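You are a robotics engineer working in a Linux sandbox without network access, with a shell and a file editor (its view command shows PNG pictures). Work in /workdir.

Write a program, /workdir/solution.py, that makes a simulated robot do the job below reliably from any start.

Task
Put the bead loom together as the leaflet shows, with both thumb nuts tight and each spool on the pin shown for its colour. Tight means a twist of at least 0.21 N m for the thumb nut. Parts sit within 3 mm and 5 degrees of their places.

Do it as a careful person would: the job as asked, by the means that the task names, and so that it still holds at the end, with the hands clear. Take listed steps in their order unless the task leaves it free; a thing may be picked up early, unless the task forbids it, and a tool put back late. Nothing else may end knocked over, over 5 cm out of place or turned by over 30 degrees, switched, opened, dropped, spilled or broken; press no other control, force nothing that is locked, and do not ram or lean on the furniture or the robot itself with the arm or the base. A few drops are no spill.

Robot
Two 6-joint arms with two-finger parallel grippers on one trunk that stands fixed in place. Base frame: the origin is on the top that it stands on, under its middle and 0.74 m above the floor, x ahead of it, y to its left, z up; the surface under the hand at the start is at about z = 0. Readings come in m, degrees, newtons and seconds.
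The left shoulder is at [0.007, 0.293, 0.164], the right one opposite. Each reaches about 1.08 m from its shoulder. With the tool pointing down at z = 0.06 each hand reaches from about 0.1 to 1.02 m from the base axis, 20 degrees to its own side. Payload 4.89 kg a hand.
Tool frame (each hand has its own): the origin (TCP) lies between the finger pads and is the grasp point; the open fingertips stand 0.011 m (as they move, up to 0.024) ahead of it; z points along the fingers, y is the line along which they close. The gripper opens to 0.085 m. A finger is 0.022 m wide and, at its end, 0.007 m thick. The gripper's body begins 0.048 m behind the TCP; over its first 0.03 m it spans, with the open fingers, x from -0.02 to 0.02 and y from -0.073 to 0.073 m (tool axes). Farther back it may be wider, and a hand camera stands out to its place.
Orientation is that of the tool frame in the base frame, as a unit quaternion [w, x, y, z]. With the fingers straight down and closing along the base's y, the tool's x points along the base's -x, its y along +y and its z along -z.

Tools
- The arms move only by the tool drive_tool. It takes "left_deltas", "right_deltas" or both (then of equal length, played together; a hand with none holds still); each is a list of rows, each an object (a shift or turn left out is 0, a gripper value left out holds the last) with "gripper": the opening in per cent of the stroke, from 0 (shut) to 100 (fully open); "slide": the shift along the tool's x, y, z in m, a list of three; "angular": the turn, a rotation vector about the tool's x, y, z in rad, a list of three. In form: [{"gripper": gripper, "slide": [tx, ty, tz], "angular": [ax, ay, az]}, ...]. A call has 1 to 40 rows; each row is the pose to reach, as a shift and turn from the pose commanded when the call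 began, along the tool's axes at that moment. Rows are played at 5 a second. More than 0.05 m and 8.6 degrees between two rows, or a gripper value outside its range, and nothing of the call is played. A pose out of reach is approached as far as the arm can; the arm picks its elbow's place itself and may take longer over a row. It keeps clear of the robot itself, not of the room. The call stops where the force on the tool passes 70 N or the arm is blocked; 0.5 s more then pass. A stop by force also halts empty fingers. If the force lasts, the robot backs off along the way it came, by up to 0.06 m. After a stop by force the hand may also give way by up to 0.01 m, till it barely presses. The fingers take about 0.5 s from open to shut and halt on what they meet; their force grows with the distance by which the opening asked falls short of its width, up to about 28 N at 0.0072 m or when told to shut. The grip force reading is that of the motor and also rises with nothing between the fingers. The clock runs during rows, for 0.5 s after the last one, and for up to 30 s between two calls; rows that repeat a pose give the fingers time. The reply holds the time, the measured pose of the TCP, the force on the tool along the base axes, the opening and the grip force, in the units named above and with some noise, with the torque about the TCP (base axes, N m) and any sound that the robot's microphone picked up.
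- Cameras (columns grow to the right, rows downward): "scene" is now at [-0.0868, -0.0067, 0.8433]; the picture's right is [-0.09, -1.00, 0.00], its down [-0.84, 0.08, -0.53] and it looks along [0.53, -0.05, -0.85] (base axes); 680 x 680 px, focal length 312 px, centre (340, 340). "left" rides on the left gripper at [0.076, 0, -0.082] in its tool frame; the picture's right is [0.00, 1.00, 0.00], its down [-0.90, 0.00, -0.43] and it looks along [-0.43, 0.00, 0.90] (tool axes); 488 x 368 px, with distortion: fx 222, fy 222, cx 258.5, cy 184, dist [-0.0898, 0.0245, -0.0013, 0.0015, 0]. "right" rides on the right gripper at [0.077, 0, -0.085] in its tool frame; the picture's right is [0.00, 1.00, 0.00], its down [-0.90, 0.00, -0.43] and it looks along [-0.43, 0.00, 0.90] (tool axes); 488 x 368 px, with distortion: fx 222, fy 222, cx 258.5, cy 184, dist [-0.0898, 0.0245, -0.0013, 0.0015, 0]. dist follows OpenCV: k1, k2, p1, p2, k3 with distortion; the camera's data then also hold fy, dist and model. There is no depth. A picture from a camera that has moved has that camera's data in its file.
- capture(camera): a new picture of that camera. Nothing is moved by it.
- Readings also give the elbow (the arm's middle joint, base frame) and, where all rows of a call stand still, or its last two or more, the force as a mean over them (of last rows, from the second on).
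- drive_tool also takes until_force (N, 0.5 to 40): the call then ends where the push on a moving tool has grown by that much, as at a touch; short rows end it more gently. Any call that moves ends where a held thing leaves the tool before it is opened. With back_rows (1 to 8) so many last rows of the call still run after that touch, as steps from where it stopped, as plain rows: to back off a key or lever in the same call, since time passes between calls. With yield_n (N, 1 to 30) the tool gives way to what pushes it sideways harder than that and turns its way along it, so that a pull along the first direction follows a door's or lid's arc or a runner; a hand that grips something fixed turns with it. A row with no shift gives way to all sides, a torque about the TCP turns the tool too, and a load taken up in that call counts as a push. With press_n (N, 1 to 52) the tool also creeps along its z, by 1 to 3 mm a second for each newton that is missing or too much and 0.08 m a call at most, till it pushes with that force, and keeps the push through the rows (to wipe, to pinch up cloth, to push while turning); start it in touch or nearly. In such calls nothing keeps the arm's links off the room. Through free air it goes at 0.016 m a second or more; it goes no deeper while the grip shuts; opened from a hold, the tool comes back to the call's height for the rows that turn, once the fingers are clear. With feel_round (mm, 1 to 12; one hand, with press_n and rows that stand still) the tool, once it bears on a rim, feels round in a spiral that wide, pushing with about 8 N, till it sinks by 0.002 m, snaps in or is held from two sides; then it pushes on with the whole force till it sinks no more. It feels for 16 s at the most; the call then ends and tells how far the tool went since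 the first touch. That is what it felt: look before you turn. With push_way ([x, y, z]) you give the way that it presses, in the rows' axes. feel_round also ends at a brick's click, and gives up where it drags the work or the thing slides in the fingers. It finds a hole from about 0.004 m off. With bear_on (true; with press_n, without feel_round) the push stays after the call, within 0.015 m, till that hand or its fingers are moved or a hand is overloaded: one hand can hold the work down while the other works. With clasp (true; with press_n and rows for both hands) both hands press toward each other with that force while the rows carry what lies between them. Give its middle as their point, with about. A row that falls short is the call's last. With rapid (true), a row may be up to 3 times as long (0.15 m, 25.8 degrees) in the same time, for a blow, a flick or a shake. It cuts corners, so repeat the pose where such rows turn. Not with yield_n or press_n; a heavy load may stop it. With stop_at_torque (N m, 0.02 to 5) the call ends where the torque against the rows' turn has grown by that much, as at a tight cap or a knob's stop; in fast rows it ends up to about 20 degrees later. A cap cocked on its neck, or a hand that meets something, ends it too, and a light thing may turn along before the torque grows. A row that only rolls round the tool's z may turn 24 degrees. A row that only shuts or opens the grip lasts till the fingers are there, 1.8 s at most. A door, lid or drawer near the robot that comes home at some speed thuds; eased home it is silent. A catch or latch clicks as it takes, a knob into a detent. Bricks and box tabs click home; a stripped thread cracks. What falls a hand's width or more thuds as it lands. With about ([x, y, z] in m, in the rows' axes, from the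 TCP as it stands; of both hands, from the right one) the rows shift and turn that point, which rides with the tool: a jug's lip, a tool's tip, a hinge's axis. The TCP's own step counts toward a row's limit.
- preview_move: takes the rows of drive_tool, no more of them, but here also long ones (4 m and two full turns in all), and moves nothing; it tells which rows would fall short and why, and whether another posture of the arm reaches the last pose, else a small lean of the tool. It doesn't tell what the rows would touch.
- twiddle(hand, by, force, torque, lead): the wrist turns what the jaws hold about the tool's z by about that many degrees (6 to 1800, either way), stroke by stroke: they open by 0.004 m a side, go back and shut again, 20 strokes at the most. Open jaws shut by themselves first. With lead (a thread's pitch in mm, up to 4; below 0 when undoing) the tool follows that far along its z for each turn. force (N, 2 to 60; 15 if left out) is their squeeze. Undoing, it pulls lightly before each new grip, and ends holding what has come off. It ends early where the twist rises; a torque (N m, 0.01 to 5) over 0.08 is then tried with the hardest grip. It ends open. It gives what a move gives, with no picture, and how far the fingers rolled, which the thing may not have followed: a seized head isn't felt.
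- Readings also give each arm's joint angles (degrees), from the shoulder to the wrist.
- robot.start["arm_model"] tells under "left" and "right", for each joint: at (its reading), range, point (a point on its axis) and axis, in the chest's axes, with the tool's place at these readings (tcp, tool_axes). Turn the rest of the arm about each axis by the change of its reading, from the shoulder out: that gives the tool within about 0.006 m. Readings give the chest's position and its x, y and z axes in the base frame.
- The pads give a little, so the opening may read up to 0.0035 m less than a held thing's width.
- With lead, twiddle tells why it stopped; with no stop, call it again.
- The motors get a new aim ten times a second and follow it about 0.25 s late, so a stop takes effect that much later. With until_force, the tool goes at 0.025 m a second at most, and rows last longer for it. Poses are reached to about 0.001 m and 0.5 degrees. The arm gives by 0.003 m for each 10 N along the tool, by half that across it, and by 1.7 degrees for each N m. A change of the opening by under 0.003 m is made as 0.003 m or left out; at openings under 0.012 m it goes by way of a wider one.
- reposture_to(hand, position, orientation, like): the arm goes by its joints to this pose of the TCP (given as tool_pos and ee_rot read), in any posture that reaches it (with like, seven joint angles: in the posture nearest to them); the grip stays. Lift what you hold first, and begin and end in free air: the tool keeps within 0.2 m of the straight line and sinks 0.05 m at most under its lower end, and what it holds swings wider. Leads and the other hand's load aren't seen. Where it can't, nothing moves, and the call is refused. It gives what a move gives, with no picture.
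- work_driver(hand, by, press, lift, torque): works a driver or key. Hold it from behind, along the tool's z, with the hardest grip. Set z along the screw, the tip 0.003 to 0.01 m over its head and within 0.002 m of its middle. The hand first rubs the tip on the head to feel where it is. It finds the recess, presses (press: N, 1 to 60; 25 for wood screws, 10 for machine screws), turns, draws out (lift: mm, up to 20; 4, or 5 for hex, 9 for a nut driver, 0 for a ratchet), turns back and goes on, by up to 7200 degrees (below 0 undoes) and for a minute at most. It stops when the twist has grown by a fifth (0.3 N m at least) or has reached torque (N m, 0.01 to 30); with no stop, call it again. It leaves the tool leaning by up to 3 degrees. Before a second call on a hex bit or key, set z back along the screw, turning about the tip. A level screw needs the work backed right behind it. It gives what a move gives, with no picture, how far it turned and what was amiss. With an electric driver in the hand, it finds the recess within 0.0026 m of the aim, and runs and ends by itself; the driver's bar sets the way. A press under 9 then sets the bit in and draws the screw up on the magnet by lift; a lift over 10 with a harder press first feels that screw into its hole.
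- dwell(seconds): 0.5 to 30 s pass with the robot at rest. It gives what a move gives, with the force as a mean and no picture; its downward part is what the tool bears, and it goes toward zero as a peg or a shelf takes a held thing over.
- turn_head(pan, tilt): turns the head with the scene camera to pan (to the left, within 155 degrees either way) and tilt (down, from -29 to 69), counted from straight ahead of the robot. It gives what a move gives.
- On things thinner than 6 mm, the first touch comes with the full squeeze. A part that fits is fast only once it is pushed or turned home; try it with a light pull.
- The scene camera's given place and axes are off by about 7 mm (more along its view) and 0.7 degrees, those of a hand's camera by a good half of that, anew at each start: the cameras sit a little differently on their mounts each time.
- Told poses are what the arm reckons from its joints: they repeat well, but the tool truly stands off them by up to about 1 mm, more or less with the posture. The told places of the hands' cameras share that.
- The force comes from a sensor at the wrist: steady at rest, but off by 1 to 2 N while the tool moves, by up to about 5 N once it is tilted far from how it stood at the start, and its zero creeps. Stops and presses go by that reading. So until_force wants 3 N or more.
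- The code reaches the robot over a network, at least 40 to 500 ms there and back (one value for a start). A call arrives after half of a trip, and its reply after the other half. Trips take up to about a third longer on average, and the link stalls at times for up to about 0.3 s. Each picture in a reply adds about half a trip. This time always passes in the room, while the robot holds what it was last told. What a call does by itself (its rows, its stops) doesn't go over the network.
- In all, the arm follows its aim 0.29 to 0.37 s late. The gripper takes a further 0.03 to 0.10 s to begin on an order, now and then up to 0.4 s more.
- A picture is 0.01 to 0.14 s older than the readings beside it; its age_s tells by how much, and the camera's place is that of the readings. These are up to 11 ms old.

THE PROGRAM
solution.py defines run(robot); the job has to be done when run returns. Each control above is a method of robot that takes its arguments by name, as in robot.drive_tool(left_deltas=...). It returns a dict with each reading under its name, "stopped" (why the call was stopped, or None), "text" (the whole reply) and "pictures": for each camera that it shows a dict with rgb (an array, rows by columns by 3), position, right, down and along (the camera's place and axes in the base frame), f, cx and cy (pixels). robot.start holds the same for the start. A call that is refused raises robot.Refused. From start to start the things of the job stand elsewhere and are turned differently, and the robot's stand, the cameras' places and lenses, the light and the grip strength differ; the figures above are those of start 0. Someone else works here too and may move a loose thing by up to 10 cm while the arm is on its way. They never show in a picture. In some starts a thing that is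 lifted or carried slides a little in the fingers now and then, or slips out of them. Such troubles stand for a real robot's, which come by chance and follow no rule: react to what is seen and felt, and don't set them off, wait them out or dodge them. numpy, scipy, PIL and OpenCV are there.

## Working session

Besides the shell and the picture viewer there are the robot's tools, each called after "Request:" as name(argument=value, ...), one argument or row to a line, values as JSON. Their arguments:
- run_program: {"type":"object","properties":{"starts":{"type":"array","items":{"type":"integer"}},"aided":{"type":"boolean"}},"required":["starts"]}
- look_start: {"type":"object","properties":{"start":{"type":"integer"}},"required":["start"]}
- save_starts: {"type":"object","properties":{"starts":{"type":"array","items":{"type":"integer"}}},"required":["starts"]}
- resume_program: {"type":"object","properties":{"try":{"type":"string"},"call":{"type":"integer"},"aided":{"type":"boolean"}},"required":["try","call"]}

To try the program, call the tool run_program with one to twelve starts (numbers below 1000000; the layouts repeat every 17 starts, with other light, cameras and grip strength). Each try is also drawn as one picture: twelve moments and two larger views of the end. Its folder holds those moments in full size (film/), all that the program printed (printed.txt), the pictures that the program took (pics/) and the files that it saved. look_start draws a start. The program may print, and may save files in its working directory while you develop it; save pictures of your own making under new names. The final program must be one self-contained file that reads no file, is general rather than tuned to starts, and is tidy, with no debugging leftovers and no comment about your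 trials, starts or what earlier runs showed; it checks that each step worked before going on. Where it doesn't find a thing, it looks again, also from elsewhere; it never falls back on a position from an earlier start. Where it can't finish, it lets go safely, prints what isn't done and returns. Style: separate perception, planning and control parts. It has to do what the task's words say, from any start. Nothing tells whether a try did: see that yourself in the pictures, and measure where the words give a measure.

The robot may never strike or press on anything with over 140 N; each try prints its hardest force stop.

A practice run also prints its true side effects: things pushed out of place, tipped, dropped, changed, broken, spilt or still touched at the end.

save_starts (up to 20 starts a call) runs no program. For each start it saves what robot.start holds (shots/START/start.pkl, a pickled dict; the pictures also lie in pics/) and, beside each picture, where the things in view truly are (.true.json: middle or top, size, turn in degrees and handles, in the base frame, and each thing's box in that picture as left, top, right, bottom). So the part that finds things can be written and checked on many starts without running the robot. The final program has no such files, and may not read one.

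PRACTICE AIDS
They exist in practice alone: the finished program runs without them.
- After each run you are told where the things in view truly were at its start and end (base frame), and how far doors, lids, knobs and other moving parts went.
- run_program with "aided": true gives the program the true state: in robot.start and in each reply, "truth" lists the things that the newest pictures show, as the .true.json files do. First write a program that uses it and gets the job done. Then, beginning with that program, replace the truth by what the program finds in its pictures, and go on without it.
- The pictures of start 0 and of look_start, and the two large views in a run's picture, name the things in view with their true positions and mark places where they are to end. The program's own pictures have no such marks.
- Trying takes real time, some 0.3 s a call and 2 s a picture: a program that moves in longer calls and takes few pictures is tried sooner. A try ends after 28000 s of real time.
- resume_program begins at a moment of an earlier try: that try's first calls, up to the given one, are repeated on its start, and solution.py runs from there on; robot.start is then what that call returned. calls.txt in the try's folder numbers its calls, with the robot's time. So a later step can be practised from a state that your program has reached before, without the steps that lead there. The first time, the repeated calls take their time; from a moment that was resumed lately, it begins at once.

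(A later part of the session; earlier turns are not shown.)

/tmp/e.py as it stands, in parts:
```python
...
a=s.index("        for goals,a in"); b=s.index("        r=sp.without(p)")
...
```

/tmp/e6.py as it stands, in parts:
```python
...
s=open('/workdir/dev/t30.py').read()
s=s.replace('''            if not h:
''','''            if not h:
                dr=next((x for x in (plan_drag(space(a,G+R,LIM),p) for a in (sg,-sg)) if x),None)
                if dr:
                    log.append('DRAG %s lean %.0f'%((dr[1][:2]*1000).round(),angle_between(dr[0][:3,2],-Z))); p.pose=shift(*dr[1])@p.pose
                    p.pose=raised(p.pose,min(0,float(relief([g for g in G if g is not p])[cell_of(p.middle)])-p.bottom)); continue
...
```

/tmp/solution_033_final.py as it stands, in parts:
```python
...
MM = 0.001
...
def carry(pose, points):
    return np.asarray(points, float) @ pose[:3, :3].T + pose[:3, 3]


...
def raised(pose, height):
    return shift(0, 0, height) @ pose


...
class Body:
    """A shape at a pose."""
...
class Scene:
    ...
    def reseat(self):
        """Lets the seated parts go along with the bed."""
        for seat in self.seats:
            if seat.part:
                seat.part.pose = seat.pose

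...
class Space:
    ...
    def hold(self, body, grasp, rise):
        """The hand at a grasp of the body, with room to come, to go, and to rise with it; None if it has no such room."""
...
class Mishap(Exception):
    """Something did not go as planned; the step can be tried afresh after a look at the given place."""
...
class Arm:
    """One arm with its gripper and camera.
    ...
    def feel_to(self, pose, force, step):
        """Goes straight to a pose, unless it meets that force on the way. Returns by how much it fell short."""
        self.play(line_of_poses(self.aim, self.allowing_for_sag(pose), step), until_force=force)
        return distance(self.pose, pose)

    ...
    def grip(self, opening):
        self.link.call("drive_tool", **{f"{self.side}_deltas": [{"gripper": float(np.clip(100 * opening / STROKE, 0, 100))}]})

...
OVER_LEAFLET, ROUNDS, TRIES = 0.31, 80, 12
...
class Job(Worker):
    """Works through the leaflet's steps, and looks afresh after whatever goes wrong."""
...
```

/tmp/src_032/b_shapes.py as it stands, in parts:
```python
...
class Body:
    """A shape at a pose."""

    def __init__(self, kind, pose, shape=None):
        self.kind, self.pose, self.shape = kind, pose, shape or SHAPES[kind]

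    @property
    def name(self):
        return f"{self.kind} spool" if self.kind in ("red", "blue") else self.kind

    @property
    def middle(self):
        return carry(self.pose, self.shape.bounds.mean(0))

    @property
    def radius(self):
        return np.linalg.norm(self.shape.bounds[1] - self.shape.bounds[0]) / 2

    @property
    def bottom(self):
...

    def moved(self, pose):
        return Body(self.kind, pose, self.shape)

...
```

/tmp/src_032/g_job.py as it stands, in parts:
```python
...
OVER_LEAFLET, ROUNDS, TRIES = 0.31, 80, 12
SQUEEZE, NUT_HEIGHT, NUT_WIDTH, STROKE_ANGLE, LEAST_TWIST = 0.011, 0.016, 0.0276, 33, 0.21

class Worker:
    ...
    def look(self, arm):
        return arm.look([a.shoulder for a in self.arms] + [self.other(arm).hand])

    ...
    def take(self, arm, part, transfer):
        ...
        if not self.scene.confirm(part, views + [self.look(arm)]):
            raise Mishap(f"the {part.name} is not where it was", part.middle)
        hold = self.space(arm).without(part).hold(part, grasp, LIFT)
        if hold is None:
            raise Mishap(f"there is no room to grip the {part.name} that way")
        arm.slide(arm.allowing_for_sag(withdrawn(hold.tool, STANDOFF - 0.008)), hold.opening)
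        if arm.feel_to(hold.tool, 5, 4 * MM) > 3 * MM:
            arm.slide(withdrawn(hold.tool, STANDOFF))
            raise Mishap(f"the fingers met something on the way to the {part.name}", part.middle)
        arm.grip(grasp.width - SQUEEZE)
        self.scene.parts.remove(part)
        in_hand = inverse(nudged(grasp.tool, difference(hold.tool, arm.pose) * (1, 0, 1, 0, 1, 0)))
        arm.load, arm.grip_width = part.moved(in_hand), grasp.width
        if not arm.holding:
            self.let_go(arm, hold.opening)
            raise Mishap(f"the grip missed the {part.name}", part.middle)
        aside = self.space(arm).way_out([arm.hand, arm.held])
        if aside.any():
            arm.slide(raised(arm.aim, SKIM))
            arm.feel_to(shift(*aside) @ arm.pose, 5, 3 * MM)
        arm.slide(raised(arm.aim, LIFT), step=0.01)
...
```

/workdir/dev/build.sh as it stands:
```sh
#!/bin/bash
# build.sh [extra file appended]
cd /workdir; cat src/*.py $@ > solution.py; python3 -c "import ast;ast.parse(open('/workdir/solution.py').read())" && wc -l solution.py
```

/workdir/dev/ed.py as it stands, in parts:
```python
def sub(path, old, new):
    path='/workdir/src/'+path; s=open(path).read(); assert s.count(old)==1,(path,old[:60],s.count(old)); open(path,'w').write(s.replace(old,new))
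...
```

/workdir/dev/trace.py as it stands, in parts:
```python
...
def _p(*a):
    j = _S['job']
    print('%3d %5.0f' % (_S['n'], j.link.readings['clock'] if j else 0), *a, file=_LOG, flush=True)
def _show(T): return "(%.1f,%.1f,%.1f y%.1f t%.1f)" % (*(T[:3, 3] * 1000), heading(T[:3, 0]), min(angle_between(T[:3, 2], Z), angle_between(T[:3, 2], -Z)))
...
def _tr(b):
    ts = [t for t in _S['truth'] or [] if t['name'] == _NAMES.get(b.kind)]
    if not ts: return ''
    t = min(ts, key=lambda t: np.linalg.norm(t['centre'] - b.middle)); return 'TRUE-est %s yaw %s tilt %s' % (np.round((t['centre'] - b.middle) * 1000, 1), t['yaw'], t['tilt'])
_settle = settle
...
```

```bash
cd /workdir; cat > dev/opt3.py <<'EOF'
_gb = Job.get_bearings
def _gb2(self):
    _gb(self)
    for seat in self.scene.steps[1] + self.scene.steps[2]:
        if seat.part is None and seat.host.part:
            seat.part = Body(seat.kind, seat.pose); self.scene.parts = [p for p in self.scene.parts if p.kind != seat.kind or any(s.part is p for s in self.scene.seats)] + [seat.part]
        seat.tight = seat.part is not None
    self.scene.reseat()
    print('seated', [s.name for s in self.scene.seats if s.part])
    if sum(s.part is not None for s in self.scene.seats) < 6: raise Mishap('dev: not all recognised')
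    for seat in self.scene.seats:
        if seat.name != 'left comb': seat.tries = TRIES
    for b in self.scene.boards + self.scene.parts: _p('SCENE', b.kind, _show(b.pose))
Job.get_bearings = _gb2
ROUNDS = 4
EOF
dev/build.sh dev/trace.py dev/opt3.py
```

```text
2454 solution.py
```

Request:
resume_program(
  try="033_start159",
  call=415,
  aided=true,
)

```text
start 159: the program ran to its end; ended at 1091 s after 116 calls; force stops 0; side effects: none; picture: runs/035_start159/film.png
truly, at the start (base frame, m): loom bed middle [0.268, -0.026, 0.024], turned -94.0 degrees; end frame middle [0.335, 0.222, 0.044], turned 0.0 degrees; warp roller middle [0.335, 0.314, 0.021], turned -90.0 degrees; spring comb middle [0.335, 0.38, 0.025], turned -90.0 degrees; end frame middle [0.359, -0.281, 0.044], turned -81.0 degrees; warp roller middle [0.335, -0.384, 0.021], turned -90.0 degrees; spring comb middle [0.335, -0.45, 0.025], turned -90.0 degrees; thread spool middle [0.226, -0.353, 0.027], turned -102.0 degrees; bead dish middle [0.229, -0.422, 0.019], turned -90.0 degrees; thumb nut middle [0.207, -0.242, 0.017], turned -127.0 degrees; leaflet middle [0.529, -0.032, 0.133], turned -89.0 degrees; parts board middle [0.295, -0.36, 0.009], turned -90.0 degrees; parts board middle [0.295, 0.29, 0.009], turned -90.0 degrees
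truly, at the end (base frame, m): loom bed middle [0.27, -0.026, 0.024], turned -95.0 degrees; end frame middle [0.281, 0.088, 0.053], turned 84.0 degrees; warp roller middle [0.283, 0.12, 0.068], turned -96.0 degrees; spring comb middle [0.27, 0.358, 0.012], turned -131.0 degrees; thread spool middle [0.2, 0.355, 0.027], turned 172.0 degrees; end frame middle [0.26, -0.141, 0.053], turned -95.0 degrees; warp roller middle [0.257, -0.173, 0.068], turned -95.0 degrees; spring comb middle [0.335, -0.45, 0.025], turned -90.0 degrees; thread spool middle [0.226, -0.353, 0.027], turned -102.0 degrees; bead dish middle [0.229, -0.422, 0.019], turned -90.0 degrees; thumb nut middle [0.278, 0.058, 0.036], turned 101.0 degrees; thumb nut middle [0.263, -0.111, 0.036], turned -98.0 degrees; parts board middle [0.295, -0.36, 0.009], turned -90.0 degrees; parts board middle [0.303, 0.286, 0.009], turned -90.0 degrees; leaflet middle [0.529, -0.032, 0.133], turned -89.0 degrees
seated ['left end frame', 'right end frame', 'left thumb nut', 'right thumb nut', 'left roller', 'right roller']
Trying again: the grip missed the comb.
Trying again: the grip missed the comb.
Trying again: the grip missed the comb.
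Not done: left comb, right comb, red spool, blue spool, bead dish
```

```bash
cd /workdir; awk '$1+0>=38' runs/035_start159/trace.txt | grep -v " find " | sed -e 's/TRUE-est/T/; s/  */ /g' | cut -c1-230 | head -100
```

```text
 40 921 play r 7 {'rapid': True} (279.1,-322.6,181.8 y-35.1 t8.1) e [0.06 0.35 0.03] F [ 0. -0.5 -0.1] Tz 0.01 op 85.0 
 41 921 settle11 frame 0.74 1383 [0.46 -0.48 -0.47|-0.0 0.0 -0.6] (281.1,87.5,17.5 y84.3 t0.0) T [-0.1 0.5 -0.1] yaw 84.0 tilt 0
 41 921 settle11 frame 0.70 1366 [-0.32 0.19 -0.56|0.0 -0.0 -0.1] (260.2,-141.6,17.3 y-95.2 t0.0) T [-0.2 0.6 0.1] yaw -95.0 tilt 0
 41 921 settle11 nut 0.75 451 [0.16 0.24 17.45|180.0 -0.0 -0.0] (277.9,57.9,51.0 y84.3 t0.0) T [ 0.1 0.1 -6.9] yaw 101.0 tilt 0
 41 921 settle11 nut 0.75 374 [0.11 -0.10 17.75|180.0 -0.0 0.0] (262.8,-111.9,51.0 y-95.2 t0.0) T [ 0.2 0.9 -7. ] yaw -98.0 tilt 0
 41 921 SCENE board (300.8,284.7,-0.2 y89.8 t0.0)
 41 921 SCENE board (294.8,-361.0,0.0 y89.9 t0.0)
 41 921 SCENE frame (280.6,87.1,18.0 y84.9 t0.0)
 41 921 SCENE frame (260.0,-141.9,17.8 y-95.1 t0.0)
 41 921 SCENE red (225.6,-353.8,27.1 y0.0 t0.0)
 41 921 SCENE blue (198.6,353.7,27.0 y0.0 t0.0)
 41 921 SCENE dish (228.1,-423.2,9.0 y-0.0 t0.0)
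 41 921 SCENE comb (335.0,-452.0,8.9 y89.3 t0.0)
 41 921 SCENE comb (279.1,369.8,11.7 y-60.5 t90.0)
 41 921 SCENE nut (277.9,57.2,28.0 y84.9 t0.0)
 41 921 SCENE nut (262.7,-112.1,27.8 y-95.1 t0.0)
 41 921 SCENE roller (283.4,119.0,68.0 y84.9 t0.0)
 41 921 SCENE roller (257.1,-173.9,67.8 y-95.1 t0.0)
 41 921 ## fill left comb
 41 921 plan comb (279.1,369.8,11.7 y-60.5 t90.0) None 0.0s
 41 921 plan comb (279.1,369.8,11.7 y-60.5 t90.0) None 0.0s
 41 921 ## review
 43 956 play r 16 {'rapid': True} (359.8,-380.1,280.4 y-180.0 t0.2) e [-0.1 -0.05 0.2 ] F [-0.4 -0.1 -0.3] Tz 0.00 op 85.0 
 45 960 play l 13 {'rapid': True} (275.7,369.6,172.8 y70.0 t8.3) e [ 0.07 -0.11 -0.17] F [ 0.2 -0.8 0.6] Tz 0.00 op 85.0 
 48 964 play l 13 {'rapid': True} (256.8,356.5,173.5 y180.0 t7.8) e [ 0.12 -0.01 0.18] F [ 0.2 -1. 0.7] Tz -0.02 op 85.0 
 51 970 play l 17 {'rapid': True} (275.2,343.0,172.8 y-69.8 t7.8) e [-0.18 -0.11 -0.17] F [ 0.5 -0.7 0.5] Tz -0.02 op 85.0 
 52 970 ## fill left comb
 52 970 plan comb (278.7,369.1,11.7 y127.0 t90.0) None 0.0s
 52 970 plan comb (278.7,369.1,11.7 y127.0 t90.0) None 0.0s
 52 970 plan comb (278.7,369.1,11.7 y127.0 t90.0) None 0.0s
 52 970 plan comb (278.7,369.1,11.7 y127.0 t90.0) None 0.0s
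 54 977 play l 5 {'rapid': True} (265.5,318.7,120.4 y-97.0 t10.0) e [-0.14 0.1 0.02] F [-0.2 -1. 0.4] Tz -0.01 op 85.0 
 55 977 glance comb 0.57 213 (278.7,369.1,11.7 y-53.0 t90.0)
 57 981 play l 11 {'rapid': True} (294.2,340.6,79.3 y148.1 t0.1) e [ 0.05 -0.17 0.1 ] F [ 0.1 -1. 0.7] Tz 0.01 op 47.2 
 58 981 settle2 comb 0.63 382 [0.03 -0.47 0.09|0.2 -0.0 -0.0] (278.2,369.3,11.6 y-99.9 t90.0) T [0.1 0. 0.4] yaw -130.0 tilt 90
 59 983 play l 2 {} (293.3,341.1,70.6 y148.1 t0.1) e [-0.04 -0.12 -0.24] F [ 0.3 -1.4 0.7] Tz 0.00 op 47.2 
 60 986 play l 10 {'until_force': 5} (293.6,341.4,34.6 y147.6 t0.2) e [0.06 0.06 0.09] F [ 0. -1.2 0.5] Tz 0.01 op 47.2 
 61 988 grip 20 -> 20.3 F [-2.2 -0.8 10.7] 0.4
 62 990 grip 47 -> 47.2 F [ 0.3 -1. 0. ] 0.1
 63 992 play l 5 {} (293.3,341.5,79.9 y147.6 t0.1) e [-0.09 0.06 0.19] F [ 0. -0.6 -0.1] Tz -0.01 op 47.2 
 63 992 MISHAP the grip missed the comb
 63 992 ## recover
 63 992 ## review
 65 994 play l 3 {'rapid': True} (293.1,341.2,112.8 y147.6 t0.1) e [-0.15 -0.12 0.09] F [ 0.8 -1. 0.2] Tz -0.01 op 47.2 
 66 997 play l 10 {'rapid': True} (275.1,369.0,173.2 y70.1 t8.3) e [ 0.25 -0.18 0.03] F [ 0.1 -1.3 -0.4] Tz -0.01 op 85.0 
 69 1001 play l 13 {'rapid': True} (255.5,355.7,172.9 y179.9 t7.7) e [-0.04 -0.18 -0.12] F [ 0.6 -0.4 0.4] Tz 0.00 op 85.0 
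 72 1007 play l 17 {'rapid': True} (275.2,342.8,172.9 y-70.1 t7.8) e [ 0.3 0.03 -0.12] F [ 0.6 -0.2 0.3] Tz -0.03 op 85.0 
 73 1007 ## fill left comb
 73 1007 plan comb (279.0,369.4,11.6 y142.5 t90.0) None 0.0s
 73 1007 plan comb (279.0,369.4,11.6 y142.5 t90.0) None 0.0s
 73 1007 plan comb (279.0,369.4,11.6 y142.5 t90.0) None 0.0s
 73 1007 plan comb (279.0,369.4,11.6 y142.5 t90.0) None 0.0s
 75 1015 play l 10 {'rapid': True} (251.0,324.0,120.1 y-121.9 t9.9) e [ 0.15 -0.14 -0.1 ] F [ 0.3 -0.6 -0.4] Tz 0.00 op 85.0 
 78 1019 play l 12 {'rapid': True} (294.1,341.3,79.7 y-32.4 t0.1) e [-0.13 0.02 0.33] F [-0.4 -0.5 0.5] Tz 0.00 op 47.2 
 79 1019 settle2 comb 0.77 354 [0.04 1.36 0.19|0.0 -0.0 -0.0] (277.7,370.0,11.6 y-89.5 t90.0) T [0.6 0.3 0.4] yaw -130.0 tilt 90
 80 1022 play l 2 {} (293.1,341.9,70.5 y-31.9 t0.1) e [-0.08 0.07 -0.16] F [ 0.3 -0.4 0.6] Tz 0.00 op 47.2 
 81 1025 play l 10 {'until_force': 5} (293.2,341.6,34.2 y-32.0 t0.4) e [ 0. -0.06 -0.05] F [ 0.2 -0.7 0.2] Tz 0.00 op 47.2 
 82 1026 grip 20 -> 19.9 F [-1.4 -0.5 12.9] 0.0
 83 1028 grip 47 -> 48.0 F [ 0.1 -0.7 0.1] 0.1
 84 1030 play l 4 {} (293.3,341.3,79.6 y-31.9 t0.4) e [ 0.09 -0.1 0.18] F [ 0.1 -0.8 -0.2] Tz -0.02 op 48.0 
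 84 1030 MISHAP the grip missed the comb
 84 1030 ## recover
 84 1030 ## review
 86 1032 play l 5 {'rapid': True} (274.1,343.6,173.1 y-69.7 t7.8) e [-0.05 0.14 -0.02] F [ 0.5 -0.4 -0.2] Tz -0.02 op 85.0 
 89 1038 play l 17 {'rapid': True} (255.2,356.6,172.7 y-179.9 t8.0) e [ 0. -0.01 -0.22] F [ 0.9 -0.6 0.3] Tz -0.02 op 85.0 
 92 1042 play l 13 {'rapid': True} (274.0,369.8,173.2 y69.8 t8.0) e [-0.1 -0.07 0.03] F [ 0.1 -1.1 0.2] Tz -0.02 op 85.0 
 93 1042 ## fill left comb
 93 1042 plan comb (278.9,369.6,11.7 y129.8 t90.0) None 0.0s
 93 1042 plan comb (278.9,369.6,11.7 y129.8 t90.0) None 0.0s
 93 1042 plan comb (278.9,369.6,11.7 y129.8 t90.0) None 0.0s
 93 1042 plan comb (278.9,369.6,11.7 y129.8 t90.0) None 0.0s
 95 1054 play l 17 {'rapid': True} (266.3,318.6,120.1 y-97.7 t9.8) e [ 0.28 -0.24 -0.14] F [ 0.4 -0.8 -0.2] Tz 0.00 op 85.0 
 96 1054 glance comb 0.59 213 (278.9,369.6,11.7 y-50.2 t90.0)
 98 1058 play l 11 {'rapid': True} (293.8,341.8,79.3 y148.0 t0.1) e [-0.19 0.21 0.09] F [ 0.4 -0.6 0.6] Tz 0.00 op 48.0 
 99 1058 settle2 comb 0.65 382 [0.04 -0.12 -0.10|0.2 -0.0 0.0] (278.9,369.8,11.6 y-60.0 t90.0) T [-0.4 0.5 0.4] yaw -130.0 tilt 90
100 1060 play l 2 {} (293.7,341.7,71.2 y147.4 t0.1) e [-0.21 0.17 0.01] F [ 0. -0.3 1. ] Tz 0.00 op 48.0 
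101 1063 play l 10 {'until_force': 5} (293.9,341.6,34.7 y147.4 t0.1) e [-0.14 0.11 0.22] F [ 0.1 -0.3 0.7] Tz 0.00 op 48.0 
102 1064 grip 20 -> 19.9 F [-0.6 0.4 11.5] 0.1
103 1066 grip 47 -> 48.0 F [ 0.5 -0.2 -0.3] 0.1
104 1068 play l 4 {} (294.7,341.3,78.9 y147.4 t0.0) e [ 0.35 -0.11 -0.29] F [ 0.1 -0.6 -0.6] Tz -0.01 op 48.0 
104 1068 MISHAP the grip missed the comb
104 1068 ## recover
104 1068 ## review
106 1070 play l 3 {'rapid': True} (294.5,341.3,112.7 y147.4 t0.0) e [ 0.07 -0.05 0.04] F [ 0.2 -0.3 -0.1] Tz -0.01 op 48.0 
107 1073 play l 10 {'rapid': True} (275.6,369.7,173.1 y70.2 t8.1) e [ 0.2 -0.09 -0.02] F [-0.5 -1.2 -0.4] Tz -0.02 op 85.0 
110 1077 play l 13 {'rapid': True} (256.2,356.6,173.4 y-179.8 t8.0) e [0. 0.01 0.13] F [ 0.5 -0.4 0.1] Tz -0.02 op 85.0 
113 1082 play l 17 {'rapid': True} (275.4,343.0,172.8 y-69.8 t7.9) e [ 0.1 -0.14 -0.17] F [ 0.5 -0.3 0.6] Tz -0.04 op 85.0 
114 1082 ## stand_clear
116 1091 play l 13 {'rapid': True} (359.7,380.2,279.7 y179.9 t0.3) e [-0.15 0.1 -0.15] F [-0.4 -0.9 0. ] Tz -0.01 op 85.0 
116 1091 END
```

```bash
cd /workdir; grep -B1 -A2 "grip 20 ->" runs/0*/trace.txt | sed -e 's/  */ /g; s/runs\///; s/\/trace.txt//' | grep -v "^--" | cut -c1-170 | head -70; ls runs/035_start159/pics | tr '\n' ' '
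```

```text
019_start51-535 1152 play l 10 {'until_force': 5} (345.2,257.2,34.1 y175.1 t0.2) e [ 0.06 0.07 -0.18] F [-0.2 -0.3 0.2] Tz 0.04 op 48.0 
019_start51:536 1153 grip 20 -> 31.2 F [-0.5 -0.2 0.4] 41.9
019_start51-537 1155 play l 4 {} (344.9,257.0,59.5 y175.1 t0.4) e [-0.12 -0.06 0.11] F [ 0.3 -0.4 -1.2] Tz 0.01 op 31.2 
019_start51-537 1155 ## hand_over
019_start52-423 758 play l 10 {'until_force': 5} (310.6,27.0,25.5 y98.9 t0.3) e [-0.05 -0. -0. ] F [ 0.9 0.1 -0.1] Tz 0.02 op 41.5 
019_start52:424 759 grip 20 -> 31.2 F [ 0.6 -0.1 0.7] 26.4
019_start52-425 761 play l 4 {} (310.4,27.3,50.6 y98.9 t0.3) e [-0.12 0.15 0.05] F [ 0.5 0. -2.1] Tz -0.04 op 31.2 
019_start52-425 761 ## hand_over
019_start55-402 634 play r 10 {'until_force': 5} (445.7,-252.3,25.1 y-133.6 t0.4) e [ 0.03 -0.06 -0.1 ] F [0.2 0.8 0.8] Tz -0.01 op 47.2 
019_start55:403 635 grip 20 -> 31.2 F [0. 0.8 0.9] 44.3
019_start55-404 637 play r 4 {} (445.6,-252.2,50.3 y-133.6 t0.4) e [-0.03 0.02 0.05] F [ 0.2 0.9 -1.5] Tz 0.00 op 31.2 
019_start55-404 637 ## hand_over
020_start67-425 711 play r 10 {'until_force': 5} (359.8,-31.8,25.8 y-136.8 t0.0) e [-0.2 0.04 0.22] F [ 0.8 -0.8 0.9] Tz 0.04 op 47.2 
020_start67:426 712 grip 20 -> 31.2 F [ 0.7 -0.4 1.5] 43.6
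020_start67-427 713 play r 4 {} (359.7,-32.1,50.5 y-136.8 t0.1) e [-0.15 -0.13 -0.04] F [ 1. -1.7 -0.6] Tz 0.03 op 31.2 
020_start67-427 713 ## hand_over
020_start67-497 829 play l 10 {'until_force': 5} (294.5,249.5,34.1 y-175.0 t0.3) e [ 0.26 0.01 -0.12] F [-0.7 0.1 0.1] Tz 0.01 op 47.2 
020_start67:498 830 grip 20 -> 31.7 F [-1.2 0.1 0.2] 43.1
020_start67-499 831 play l 4 {} (294.0,249.6,59.4 y-174.5 t0.3) e [-0.12 0.06 0.09] F [-0.5 0.1 -1.1] Tz 0.00 op 31.7 
020_start67-499 831 ## hand_over
020_start74-565 1010 play l 10 {'until_force': 5} (309.7,249.5,34.4 y-169.6 t0.1) e [-0.01 0.06 0.06] F [ 0.2 -0.1 0. ] Tz 0.00 op 47.2 
020_start74:566 1011 grip 20 -> 31.2 F [ 0.1 -0.1 0.3] 42.3
020_start74-567 1012 play l 4 {} (309.6,249.6,59.4 y-169.6 t0.1) e [-0.06 0.08 0.03] F [ 0.1 -0.2 -2.1] Tz -0.02 op 31.2 
020_start74-567 1012 ## hand_over
020_start74-595 1055 play l 10 {'until_force': 5} (384.2,9.2,28.5 y156.1 t2.7) e [-0.01 0.15 -0.12] F [-0.2 -0.2 0.3] Tz 0.00 op 47.2 
020_start74:596 1056 grip 20 -> 31.6 F [ 0.3 -0.3 0.6] 42.4
020_start74-597 1058 play l 4 {} (384.3,9.3,53.8 y156.1 t2.7) e [0.05 0.13 0.09] F [-0.2 -0.3 -1.5] Tz -0.02 op 31.6 
020_start74-597 1058 ## hand_over
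020_start74-678 1197 play r 10 {'until_force': 5} (352.3,-21.7,37.5 y-123.5 t19.3) e [0.02 0.31 0.01] F [ 1.2 1.5 -0.7] Tz 0.10 op 47.2 
020_start74:679 1198 grip 20 -> 20.4 F [4.2 0.6 6.7] 0.5
020_start74-680 1200 grip 47 -> 47.2 F [ 1.4 1.3 -1. ] 0.1
020_start74-681 1202 play r 5 {} (367.3,-23.1,80.2 y-123.4 t19.3) e [0.15 0. 0.1 ] F [ 1.3 1.4 -1.5] Tz 0.11 op 47.2 
020_start74-698 1226 play r 10 {'until_force': 5} (364.7,22.2,31.8 y-123.2 t13.1) e [0.32 0.36 0.68] F [1.1 0.7 3.4] Tz 0.06 op 37.2 
020_start74:699 1227 grip 20 -> 19.6 F [-1.4 2.1 9.6] 9.7
020_start74-700 1229 grip 37 -> 37.6 F [ 0.8 0.7 -1.1] 0.1
020_start74-701 1230 play r 5 {} (373.7,24.3,74.4 y-123.0 t13.4) e [-0.26 -0.17 -0.27] F [ 0.8 0.8 -1. ] Tz 0.03 op 37.6 
020_start74-719 1255 play r 10 {'until_force': 5} (324.7,-39.9,42.5 y-124.8 t10.0) e [ 0.16 0.27 -0.04] F [0.1 0.6 0.6] Tz 0.06 op 47.2 
020_start74:720 1256 grip 20 -> 20.4 F [1.3 1. 0.9] 0.6
020_start74-721 1258 grip 47 -> 47.2 F [0.4 0.8 0.4] 0.0
020_start74-722 1259 play r 5 {} (327.4,-47.3,87.2 y-124.8 t10.0) e [-0.25 -0.07 0.16] F [-0.2 0.8 -0.4] Tz 0.03 op 47.2 
020_start76-338 521 play l 10 {'until_force': 5} (439.8,215.1,34.2 y130.6 t0.4) e [0.13 0.01 0.02] F [-0.2 0.1 0.7] Tz 0.04 op 47.3 
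020_start76:339 522 grip 20 -> 31.7 F [-0.4 -0.1 0.9] 41.9
020_start76-340 524 play l 4 {} (439.8,215.0,59.4 y130.6 t0.4) e [ 0.07 -0.05 0.11] F [-0.2 -0.4 -2. ] Tz 0.00 op 31.7 
020_start76-340 524 ## hand_over
020_start76-646 1142 play r 10 {'until_force': 5} (409.1,-98.4,25.4 y-74.8 t0.3) e [ 0.11 0.16 -0.06] F [0.8 0.4 0.1] Tz -0.04 op 47.3 
020_start76:647 1144 grip 20 -> 31.7 F [0.6 0.1 0. ] 41.9
020_start76-648 1145 play r 4 {} (409.0,-98.9,50.3 y-74.8 t0.1) e [ 0.01 -0.17 -0.08] F [ 0.5 0.1 -1.5] Tz -0.05 op 31.7 
020_start76-648 1145 ## hand_over
020_start80-307 575 play l 10 {'until_force': 5} (301.9,183.5,34.8 y-107.8 t0.3) e [ 0.25 -0.14 0.24] F [ 0.1 1.1 -0.1] Tz -0.01 op 47.3 
020_start80:308 576 grip 20 -> 31.6 F [-0.5 0.1 0.3] 20.9
020_start80-309 578 play l 4 {} (301.4,183.8,59.6 y-108.4 t0.3) e [-0.13 0.08 0.02] F [-1. 0.7 -2.1] Tz -0.04 op 31.6 
020_start80-309 578 ## hand_over
020_start80-358 656 play r 10 {'until_force': 5} (425.9,-373.3,33.8 y175.3 t14.9) e [ 0.22 -0.01 0.13] F [ 0.9 -0.4 0.5] Tz -0.01 op 47.3 
020_start80:359 658 grip 20 -> 31.3 F [ 0.8 -0.5 0.9] 20.8
020_start80-360 659 play r 4 {} (425.5,-373.1,49.8 y175.3 t14.9) e [-0.09 0.1 0.03] F [ 0.3 -0.3 -0.8] Tz -0.01 op 20.4 stopped in row..ng left the tool; the commanded po
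020_start80-360 659 MISHAP the right arm was stopped: stopped in row 3 (right hand): the held thing left the tool; the commanded pose is now the measured one
020_start80-408 746 play r 10 {'until_force': 5} (370.1,-349.4,34.2 y163.0 t0.4) e [ 0.01 0.03 -0.07] F [ 0.3 -0.4 0.3] Tz 0.01 op 47.3 
020_start80:409 751 grip 20 -> 21.8 F [ 0.1 1. 13.2] 2.5
020_start80-410 753 grip 47 -> 47.3 F [ 0.3 0. -0.1] 0.0
020_start80-411 755 play r 4 {} (369.7,-349.2,79.2 y163.0 t0.4) e [-0.15 0.03 -0.03] F [0.3 0.5 0.4] Tz -0.01 op 47.3 
020_start80-428 784 play r 10 {'until_force': 5} (411.4,-362.2,34.7 y163.2 t0.3) e [ 0.1 -0.01 0.11] F [0.4 0.1 0.2] Tz 0.00 op 47.3 
020_start80:429 785 grip 20 -> 31.6 F [-0.1 0.1 0.2] 20.8
020_start80-430 787 play r 4 {} (410.8,-362.0,59.6 y163.2 t0.0) e [-0.25 0.09 0.01] F [ 0.2 0.2 -0.2] Tz -0.01 op 20.4 stopped in row..ng left the tool; the commanded pos
020_start80-430 787 MISHAP the right arm was stopped: stopped in row 4 (right hand): the held thing left the tool; the commanded pose is now the measured one
020_start80-447 818 play r 10 {'until_force': 5} (425.7,-346.3,33.1 y171.7 t14.7) e [-0.27 -0.19 -0.21] F [ 0.6 -0.5 0.2] Tz -0.01 op 47.3 
020_start80:448 820 grip 20 -> 31.6 F [ 0.4 -0.6 0.4] 20.7
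020_start80-449 821 play r 4 {} (426.2,-346.0,58.3 y171.7 t15.0) e [ 0.11 0.05 -0. ] F [ 0.3 -0.3 -1.5] Tz -0.01 op 31.6 
020_start80-449 821 ## hand_over
035_start159- 60 986 play l 10 {'until_force': 5} (293.6,341.4,34.6 y147.6 t0.2) e [0.06 0.06 0.09] F [ 0. -1.2 0.5] Tz 0.01 op 47.2 
035_start159: 61 988 grip 20 -> 20.3 F [-2.2 -0.8 10.7] 0.4
465_left.json 465_left.png 474_left.json 474_left.png 477_left.json 477_left.png 480_left.json 480_left.png 483_left.json 483_left.png 486_left.json 486_left.png 489_left.json 489_left.png 494_right.json 494_right.png 497_right.json 497_right.png 500_right.json 500_right.png 504_right.json 504_right.png 507_right.json 507_right.png 512_left.json 512_left.png 516_left.json 516_left.png 519_left.json 519_left.png 522_left.json 522_left.png 525_left.json 525_left.png 534_left.json 534_left.png 537_left.json 537_left.png 540_left.json 540_left.png 543_left.json 543_left.png 547_left.json 547_left.png 555_left.json 555_left.png 558_left.json 558_left.png 561_left.json 561_left.png 564_left.json 564_left.png 567_left.json 567_left.png 577_left.json 577_left.png 580_left.json 580_left.png 583_left.json 583_left.png 
```

```bash
cd /workdir; grep -n "TIGHT\b.*=\|^STANDOFF\|SKIM.*=" src/*.py | head; grep -n "def relief" -A14 src/*.py; grep -n "board" src/c_vision.py src/d_search.py | cut -c1-210
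cat > /tmp/e1.py <<'EOF'
exec(open('/workdir/dev/ed.py').read())
sub('g_job.py', '''            raise Mishap(f"the fingers met something on the way to the {part.name}", part.middle)
        arm.grip(grasp.width - SQUEEZE)
''', '''            raise Mishap(f"the fingers met something on the way to the {part.name}", part.middle)
        if part.height < THIN:  # The tips have to touch the ground, or they may ride up over the part's edge.
            arm.feel_to(raised(hold.tool, -0.007), 3, 0.8 * MM)
        arm.grip(grasp.width - SQUEEZE)
''')
sub('g_job.py', 'SQUEEZE, NUT_HEIGHT, NUT_WIDTH, STROKE_ANGLE, LEAST_TWIST = 0.011, ', 'SQUEEZE, THIN, NUT_HEIGHT, NUT_WIDTH, STROKE_ANGLE, LEAST_TWIST = 0.011, 0.01, ')
sub('b_shapes.py', '''    def moved(self, pose):
''', '''    @property
    def height(self):
        return np.ptp(carry(self.pose, self.shape.skin)[:, 2])

    def moved(self, pose):
''')
EOF
cat dev/ed.py; python3 /tmp/e1.py; cat > dev/opt4.py <<'EOF'
_g4 = Arm.grip
def _gg(self, op):
    _g4(self, op)
    if abs(op - 0.0204) < 0.001: _p('   AFTER GRIP', _show(self.pose)); _S['job'].look(self)
Arm.grip = _gg
EOF
dev/build.sh dev/trace.py dev/opt3.py dev/opt4.py
```

```text
src/e_plan.py:11:STANDOFF, PARTING, SKIM, LIFT, HOVER, CRUISING = 0.045, 0.11, 0.0015, 0.025, 0.016, 0.1
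src/e_plan.py:12:TIGHT, AMPLE, SELF_GAP, LEAST_SELF_GAP = 0.0012, 0.005, 0.018, 0.008
src/e_plan.py:422:        return space.room(hand, TIGHT) >= TIGHT and space.elbow_room(pose, [hand], SELF_GAP) >= SELF_GAP
src/g_job.py:174:            if self.space(arm).room(hand_at(goal(), arm.opening), TIGHT) <= 0:
src/g_job.py:212:        free = [space.room(hand, TIGHT) >= TIGHT and space.elbow_room(hand.pose, [hand], SELF_GAP) >= SELF_GAP
src/d_search.py:32:def relief(bodies):
src/d_search.py-33-    """The height of what lies uppermost in each cell of the chart, with rims and thin things left out."""
src/d_search.py-34-    sky = np.array([0.3, 0.0, 30.0])
src/d_search.py-35-    rays = unit(np.dstack([CHART, np.zeros(CHART.shape[:2])]).reshape(-1, 3) - sky)
src/d_search.py-36-    heights = sky[2] + cast(sky, rays, [body for body in bodies if body.kind != "leaflet"])[0] * rays[:, 2]
src/d_search.py-37-    return cv2.erode(np.maximum(heights, 0).reshape(CHART.shape[:2]), np.ones((3, 3)))
src/d_search.py-38-
src/d_search.py-39-
src/d_search.py-40-def perches(bodies):
src/d_search.py-41-    """For each cell of the chart, the height at which a part would lie across the cheeks of a frame; zero away from them."""
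src/d_search.py-42-    heights = np.zeros(CHART.shape[:2])
src/d_search.py-43-    for frame in (body for body in bodies if body.kind == "frame" and body.pose[2, 2] > 0.99):
src/d_search.py-44-        x, y, _ = np.moveaxis(carry(inverse(frame.pose), np.dstack([CHART, heights])), -1, 0)
src/d_search.py-45-        heights[(np.abs(x - 0.024) < 0.05) & (np.abs(y) < 0.085)] = frame.pose[2, 3] + CHEEK_TOP * MM
src/d_search.py-46-    return heights
src/d_search.py:137:def find_boards(surveys):
src/d_search.py:139:    return [Body("board", best_rectangle(wood, (0.24, 0.22), range(45, 135, 3), side * CHART[..., 1] > 0.15), board_shape(side))
src/d_search.py:143:def find_bed(surveys, boards):
src/d_search.py:146:    wood[relief(boards) > MM] = -0.5
src/d_search.py:336:    ground, floor = relief(known), relief([body for body in known if body.kind in ("bed", "board")])
src/d_search.py:396:        self.boards, self.leaflet, self.parts = find_boards(surveys), find_leaflet(surveys), []
src/d_search.py:397:        self.bed = find_bed(surveys, self.boards)
src/d_search.py:398:        fit(views, [loosened(b, LYING) for b in (*self.boards, self.bed)], self.visible, mounts, reaches=(12, 10, 6, 4))
src/d_search.py:399:        turn_bed_right(views, self.bed, self.boards)
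src/d_search.py:409:        return [self.bed, *self.boards, self.leaflet, *self.parts]
src/d_search.py:480:        bed = find_bed([Survey(view, [self.leaflet]) for view in views], self.boards)
src/d_search.py:481:        fit(views, [loosened(bed, LYING)], self.boards, reaches=(12, 10, 6, 4))
src/d_search.py:510:        fit(views, [loosened(board, NUDGED) for board in self.boards], self.visible)
def sub(path, old, new):
    path='/workdir/src/'+path; s=open(path).read(); assert s.count(old)==1,(path,old[:60],s.count(old)); open(path,'w').write(s.replace(old,new))
def between(path, start, end, new):
    path='/workdir/src/'+path; s=open(path).read(); assert s.count(start)==1,(path,start,s.count(start)); a=s.index(start); b=s.index(end,a+1) if end else len(s); open(path,'w').write(s[:a]+new+s[b:])
2465 solution.py
```

Request:
resume_program(
  try="033_start159",
  call=415,
  aided=true,
)

```text
start 159: the program ran to its end; ended at 1093 s after 122 calls; force stops 0; side effects: none; picture: runs/036_start159/film.png
truly, at the start (base frame, m): loom bed middle [0.268, -0.026, 0.024], turned -94.0 degrees; end frame middle [0.335, 0.222, 0.044], turned 0.0 degrees; warp roller middle [0.335, 0.314, 0.021], turned -90.0 degrees; spring comb middle [0.335, 0.38, 0.025], turned -90.0 degrees; end frame middle [0.359, -0.281, 0.044], turned -81.0 degrees; warp roller middle [0.335, -0.384, 0.021], turned -90.0 degrees; spring comb middle [0.335, -0.45, 0.025], turned -90.0 degrees; thread spool middle [0.226, -0.353, 0.027], turned -102.0 degrees; bead dish middle [0.229, -0.422, 0.019], turned -90.0 degrees; thumb nut middle [0.207, -0.242, 0.017], turned -127.0 degrees; leaflet middle [0.529, -0.032, 0.133], turned -89.0 degrees; parts board middle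 [0.295, -0.36, 0.009], turned -90.0 degrees; parts board middle [0.295, 0.29, 0.009], turned -90.0 degrees
truly, at the end (base frame, m): loom bed middle [0.27, -0.026, 0.024], turned -95.0 degrees; end frame middle [0.281, 0.088, 0.053], turned 84.0 degrees; warp roller middle [0.283, 0.12, 0.068], turned -96.0 degrees; spring comb middle [0.27, 0.361, 0.012], turned -132.0 degrees; thread spool middle [0.202, 0.356, 0.027], turned 172.0 degrees; end frame middle [0.26, -0.141, 0.053], turned -95.0 degrees; warp roller middle [0.257, -0.173, 0.068], turned -95.0 degrees; spring comb middle [0.335, -0.45, 0.025], turned -90.0 degrees; thread spool middle [0.226, -0.353, 0.027], turned -102.0 degrees; bead dish middle [0.229, -0.422, 0.019], turned -90.0 degrees; thumb nut middle [0.278, 0.058, 0.036], turned 101.0 degrees; thumb nut middle [0.263, -0.111, 0.036], turned -98.0 degrees; parts board middle [0.295, -0.36, 0.009], turned -90.0 degrees; parts board middle [0.304, 0.287, 0.009], turned -90.0 degrees; leaflet middle [0.529, -0.032, 0.133], turned -89.0 degrees
seated ['left end frame', 'right end frame', 'left thumb nut', 'right thumb nut', 'left roller', 'right roller']
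Trying again: the grip missed the comb.
Trying again: the grip missed the comb.
Trying again: the grip missed the comb.
Not done: left comb, right comb, red spool, blue spool, bead dish
```

```bash
cd /workdir; awk '$1+0>=54' runs/036_start159/trace.txt | grep -v -e " find " -e rapid -e " plan .*None" | sed -e 's/TRUE-est/T/; s/  */ /g' | cut -c1-200 | head -70; ls runs/036_start159/pics | grep png | tail -n +13 | tr '\n' ' '
```

```text
 55 978 glance comb 0.47 215 (278.7,369.1,11.5 y-78.1 t90.0)
 58 982 settle2 comb 0.64 383 [0.03 -0.26 -0.05|0.3 0.0 0.0] (278.5,369.3,11.5 y-68.3 t90.0) T [-0.1 -0. 0.5] yaw -130.0 tilt 90
 59 984 play l 2 {} (293.8,342.0,70.9 y148.0 t0.1) e [ 0.01 0.32 -0. ] F [ 0.5 -0.5 1.3] Tz 0.01 op 48.0 
 60 986 play l 10 {'until_force': 5} (294.3,341.1,34.7 y147.4 t0.3) e [0.3 0.15 0.32] F [ 0.1 -0.8 0.7] Tz 0.02 op 48.0 
 61 988 play l 10 {'until_force': 3} (294.4,341.1,31.9 y147.4 t0.4) e [ 0.29 0.07 -0.09] F [-0.1 -0.9 0.8] Tz -0.01 op 48.0 stopped in row..ose now lies on the row's line, as far along as the tool got
 62 991 grip 20 -> 21.8 F [ 1.4 2.6 20.6] 18.6
 62 991 AFTER GRIP (296.4,342.8,38.0 y147.5 t0.5)
 64 993 grip 47 -> 47.2 F [ 0.5 -1. 0.2] 0.1
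 65 995 play l 5 {} (293.6,341.1,77.0 y147.6 t0.4) e [-0.18 -0.02 0. ] F [ 0. -1.3 -0.1] Tz -0.01 op 47.2 
 65 995 MISHAP the grip missed the comb
 65 995 ## recover
 65 995 ## review
 75 1010 ## fill left comb
 78 1017 glance comb 0.59 214 (276.8,368.6,11.5 y90.8 t90.0)
 81 1020 settle2 comb 0.63 373 [0.02 0.22 0.34|0.1 -0.0 0.0] (276.4,368.4,11.6 y113.1 t90.0) T [-0.1 0.9 0.4] yaw -130.0 tilt 90
 82 1022 play l 2 {} (291.2,340.4,71.3 y-32.0 t0.5) e [-0.06 -0.23 0.09] F [ 0.7 -0.4 0.9] Tz 0.00 op 47.2 
 83 1025 play l 10 {'until_force': 5} (291.7,341.0,34.2 y-32.0 t0.0) e [ 0.37 -0.04 0.05] F [ 0. -0.5 0.8] Tz -0.01 op 47.2 
 84 1027 play l 9 {'until_force': 3} (291.6,341.0,34.1 y-32.0 t0.0) e [0.54 0.05 3.48] F [ 0. -0.5 0.9] Tz -0.01 op 47.2 
 85 1029 grip 20 -> 17.2 F [-1.5 -2.1 15.1] 1.6
 85 1029 AFTER GRIP (291.6,341.9,38.3 y-31.9 t0.6)
 87 1032 grip 47 -> 48.0 F [ 0.4 -0.7 0.2] 0.0
 88 1034 play l 4 {} (290.7,340.8,78.3 y-31.9 t0.1) e [-0.17 -0.06 1.34] F [ 0.1 -0.6 0.1] Tz -0.02 op 48.0 
 88 1034 MISHAP the grip missed the comb
 88 1034 ## recover
 88 1034 ## review
 97 1046 ## fill left comb
103 1058 settle2 comb 0.67 372 [0.02 -0.20 0.33|-0.2 -0.0 -0.0] (279.3,373.4,11.6 y169.7 t90.0) T [-0.1 1. 0.4] yaw -130.0 tilt 90
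104 1061 play l 2 {} (304.5,339.8,70.9 y-31.3 t0.1) e [0.04 0. 0.02] F [ 0.3 -0.5 0.4] Tz 0.00 op 37.4 
105 1064 play l 10 {'until_force': 5} (304.7,340.0,34.7 y-31.3 t0.1) e [0.22 0.13 0.28] F [ 0.2 -0.5 0.2] Tz -0.01 op 37.4 
106 1065 play l 10 {'until_force': 3} (304.8,340.0,34.6 y-31.3 t0.1) e [0.16 0.07 0.09] F [ 0. -0.2 0.9] Tz -0.01 op 37.8 stopped in row..ose now lies on the row's line, as far along as the tool got
107 1066 grip 20 -> 21.1 F [-1.3 0.4 11.9] 2.0
107 1066 AFTER GRIP (305.2,340.0,38.0 y-31.3 t0.2)
109 1069 grip 37 -> 37.8 F [ 0.2 -0.3 0. ] 0.1
110 1071 play l 4 {} (304.3,340.0,79.2 y-31.3 t0.1) e [-0.18 0.01 -0.16] F [ 0.3 -0.4 0. ] Tz -0.02 op 37.8 
110 1071 MISHAP the grip missed the comb
110 1071 ## recover
110 1071 ## review
120 1085 ## stand_clear
122 1093 END
512_left.png 516_left.png 519_left.png 522_left.png 525_left.png 530_left.png 536_left.png 539_left.png 542_left.png 546_left.png 549_left.png 554_left.png 559_left.png 562_left.png 565_left.png 568_left.png 571_left.png 576_left.png 583_left.png 586_left.png 589_left.png 
```

```bash
cd /workdir; python3 - <<'EOF'
import cv2,glob,numpy as np
ims=[]
for n in (525,530,549,554,571,576):
    im=cv2.imread(glob.glob(f'runs/036_start159/pics/{n}_*.png')[0])[::-1,::-1]
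    im=im[40:280,110:350]
    im=cv2.resize(np.clip(im*(125/im.mean()),0,255).astype(np.uint8),None,fx=2.2,fy=2.2,interpolation=cv2.INTER_CUBIC)
    cv2.putText(im,str(n),(5,22),0,.6,(0,255,255),2); ims.append(im)
cv2.imwrite('/tmp/a.png',np.vstack([np.hstack(ims[0::2]),np.hstack(ims[1::2])]))
EOF
```

```text
(no output)
```

View /tmp/a.png

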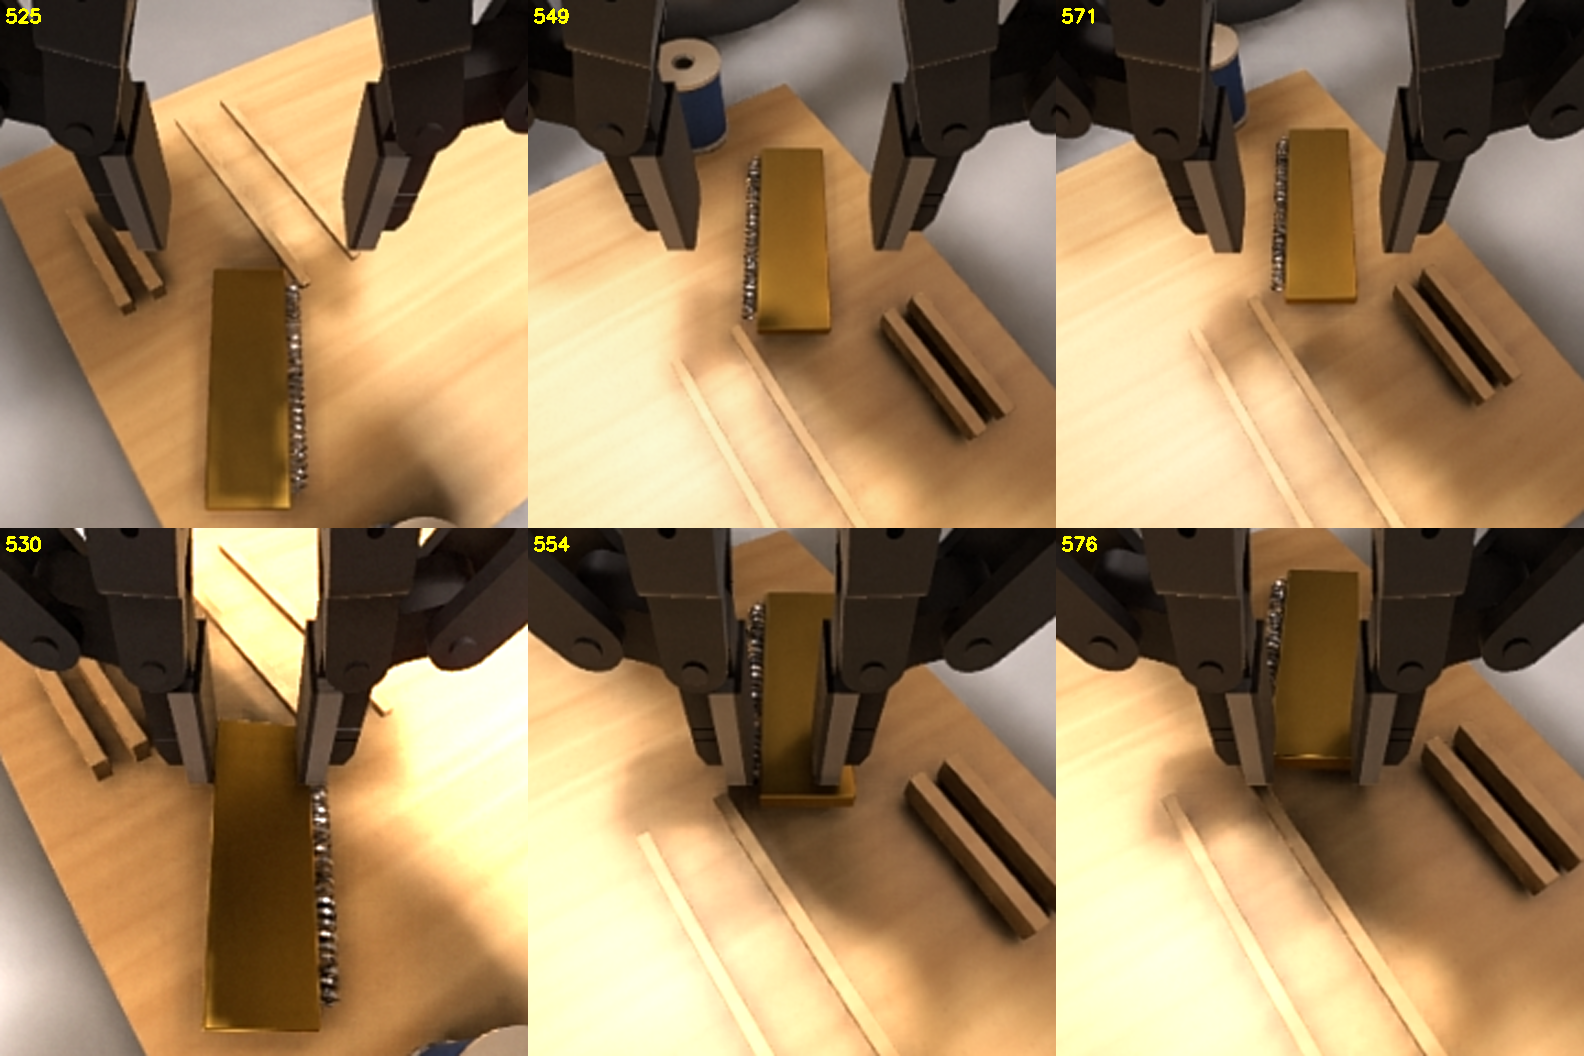

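```bash
cd /workdir; cat > dev/t40.py <<'EOF'
import sys,glob,json,pickle,cv2,numpy as np
def ortho(png, T, z):
    d=json.load(open(png[:-4]+'.json')); im=cv2.imread(png)
    S=2.2; xs=np.arange(-130*S,130*S)/S; ys=np.arange(-120*S,120*S)/S
    P=np.stack([*np.meshgrid(xs,ys[::-1]),np.full((len(ys),len(xs)),z)],-1)*1e-3
    W=P@T[:3,:3].T+T[:3,3]; R=np.array([d['right'],d['down'],d['along']]); C=(W-d['position'])@R.T
    uv,_=cv2.projectPoints(C.reshape(-1,1,3),np.zeros(3),np.zeros(3),np.array([[d['f'],0,d['cx']],[0,d['fy'],d['cy']],[0,0,1.]]),np.array(d['dist']))
    uv=uv.reshape(len(ys),len(xs),2).astype(np.float32)-0.5
    o=cv2.remap(im,uv[...,0],uv[...,1],cv2.INTER_CUBIC); o=np.clip(o*(125/im.mean()),0,255).astype(np.uint8)
    for v in range(-120,121,20):
        cv2.putText(o,str(v),(int((v+130)*S)-10,12),0,.35,(255,0,0),1); cv2.line(o,(int((v+130)*S),14),(int((v+130)*S),24),(255,0,0))
        cv2.putText(o,str(v),(0,int((120-v)*S)+4),0,.35,(255,0,0),1); cv2.line(o,(28,int((120-v)*S)),(36,int((120-v)*S)),(255,0,0))
    return o
ims=[]
for spec in sys.argv[1:]:
    run,side,k=spec.split(':'); L=[l for l in pickle.load(open(f'/workdir/runs/{run}/looks.pkl','rb')) if l.get('scene')]
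    pngs={tuple(np.round(json.load(open(p[:-4]+'.json'))['position'],4)):p for p in sorted(glob.glob(f'/workdir/runs/{run}/pics/*t.png'))}
    c=[]
    for l in L:
        T=[p for kind,p in l['scene'] if kind=='board'][int(side)]; pos=np.array(l['pic']['position']); al=np.array(l['pic']['along'])
        hit=pos-al*pos[2]/al[2]
        if pos[2]>.2 and np.linalg.norm(hit[:2]-T[:2,3])<.11 and tuple(np.round(pos,4)) in pngs: c.append((pngs[tuple(np.round(pos,4))],T))
    print(spec,len(c))
    if c: ims.append(ortho(*c[int(k)],11))
while len(ims)%3: ims.append(0*ims[0])
cv2.imwrite('/tmp/a.png',np.vstack([np.hstack(ims[i:i+3]) for i in range(0,len(ims),3)]))
EOF
python3 dev/t40.py 036_start159:0:-2 036_start159:0:-1 020_start80:1:-1 020_start80:1:-2 020_start74:0:-1 020_start76:1:-1
```

```text
036_start159:0:-2 12
036_start159:0:-1 12
020_start80:1:-1 11
020_start80:1:-2 11
020_start74:0:-1 9
020_start76:1:-1 11
```

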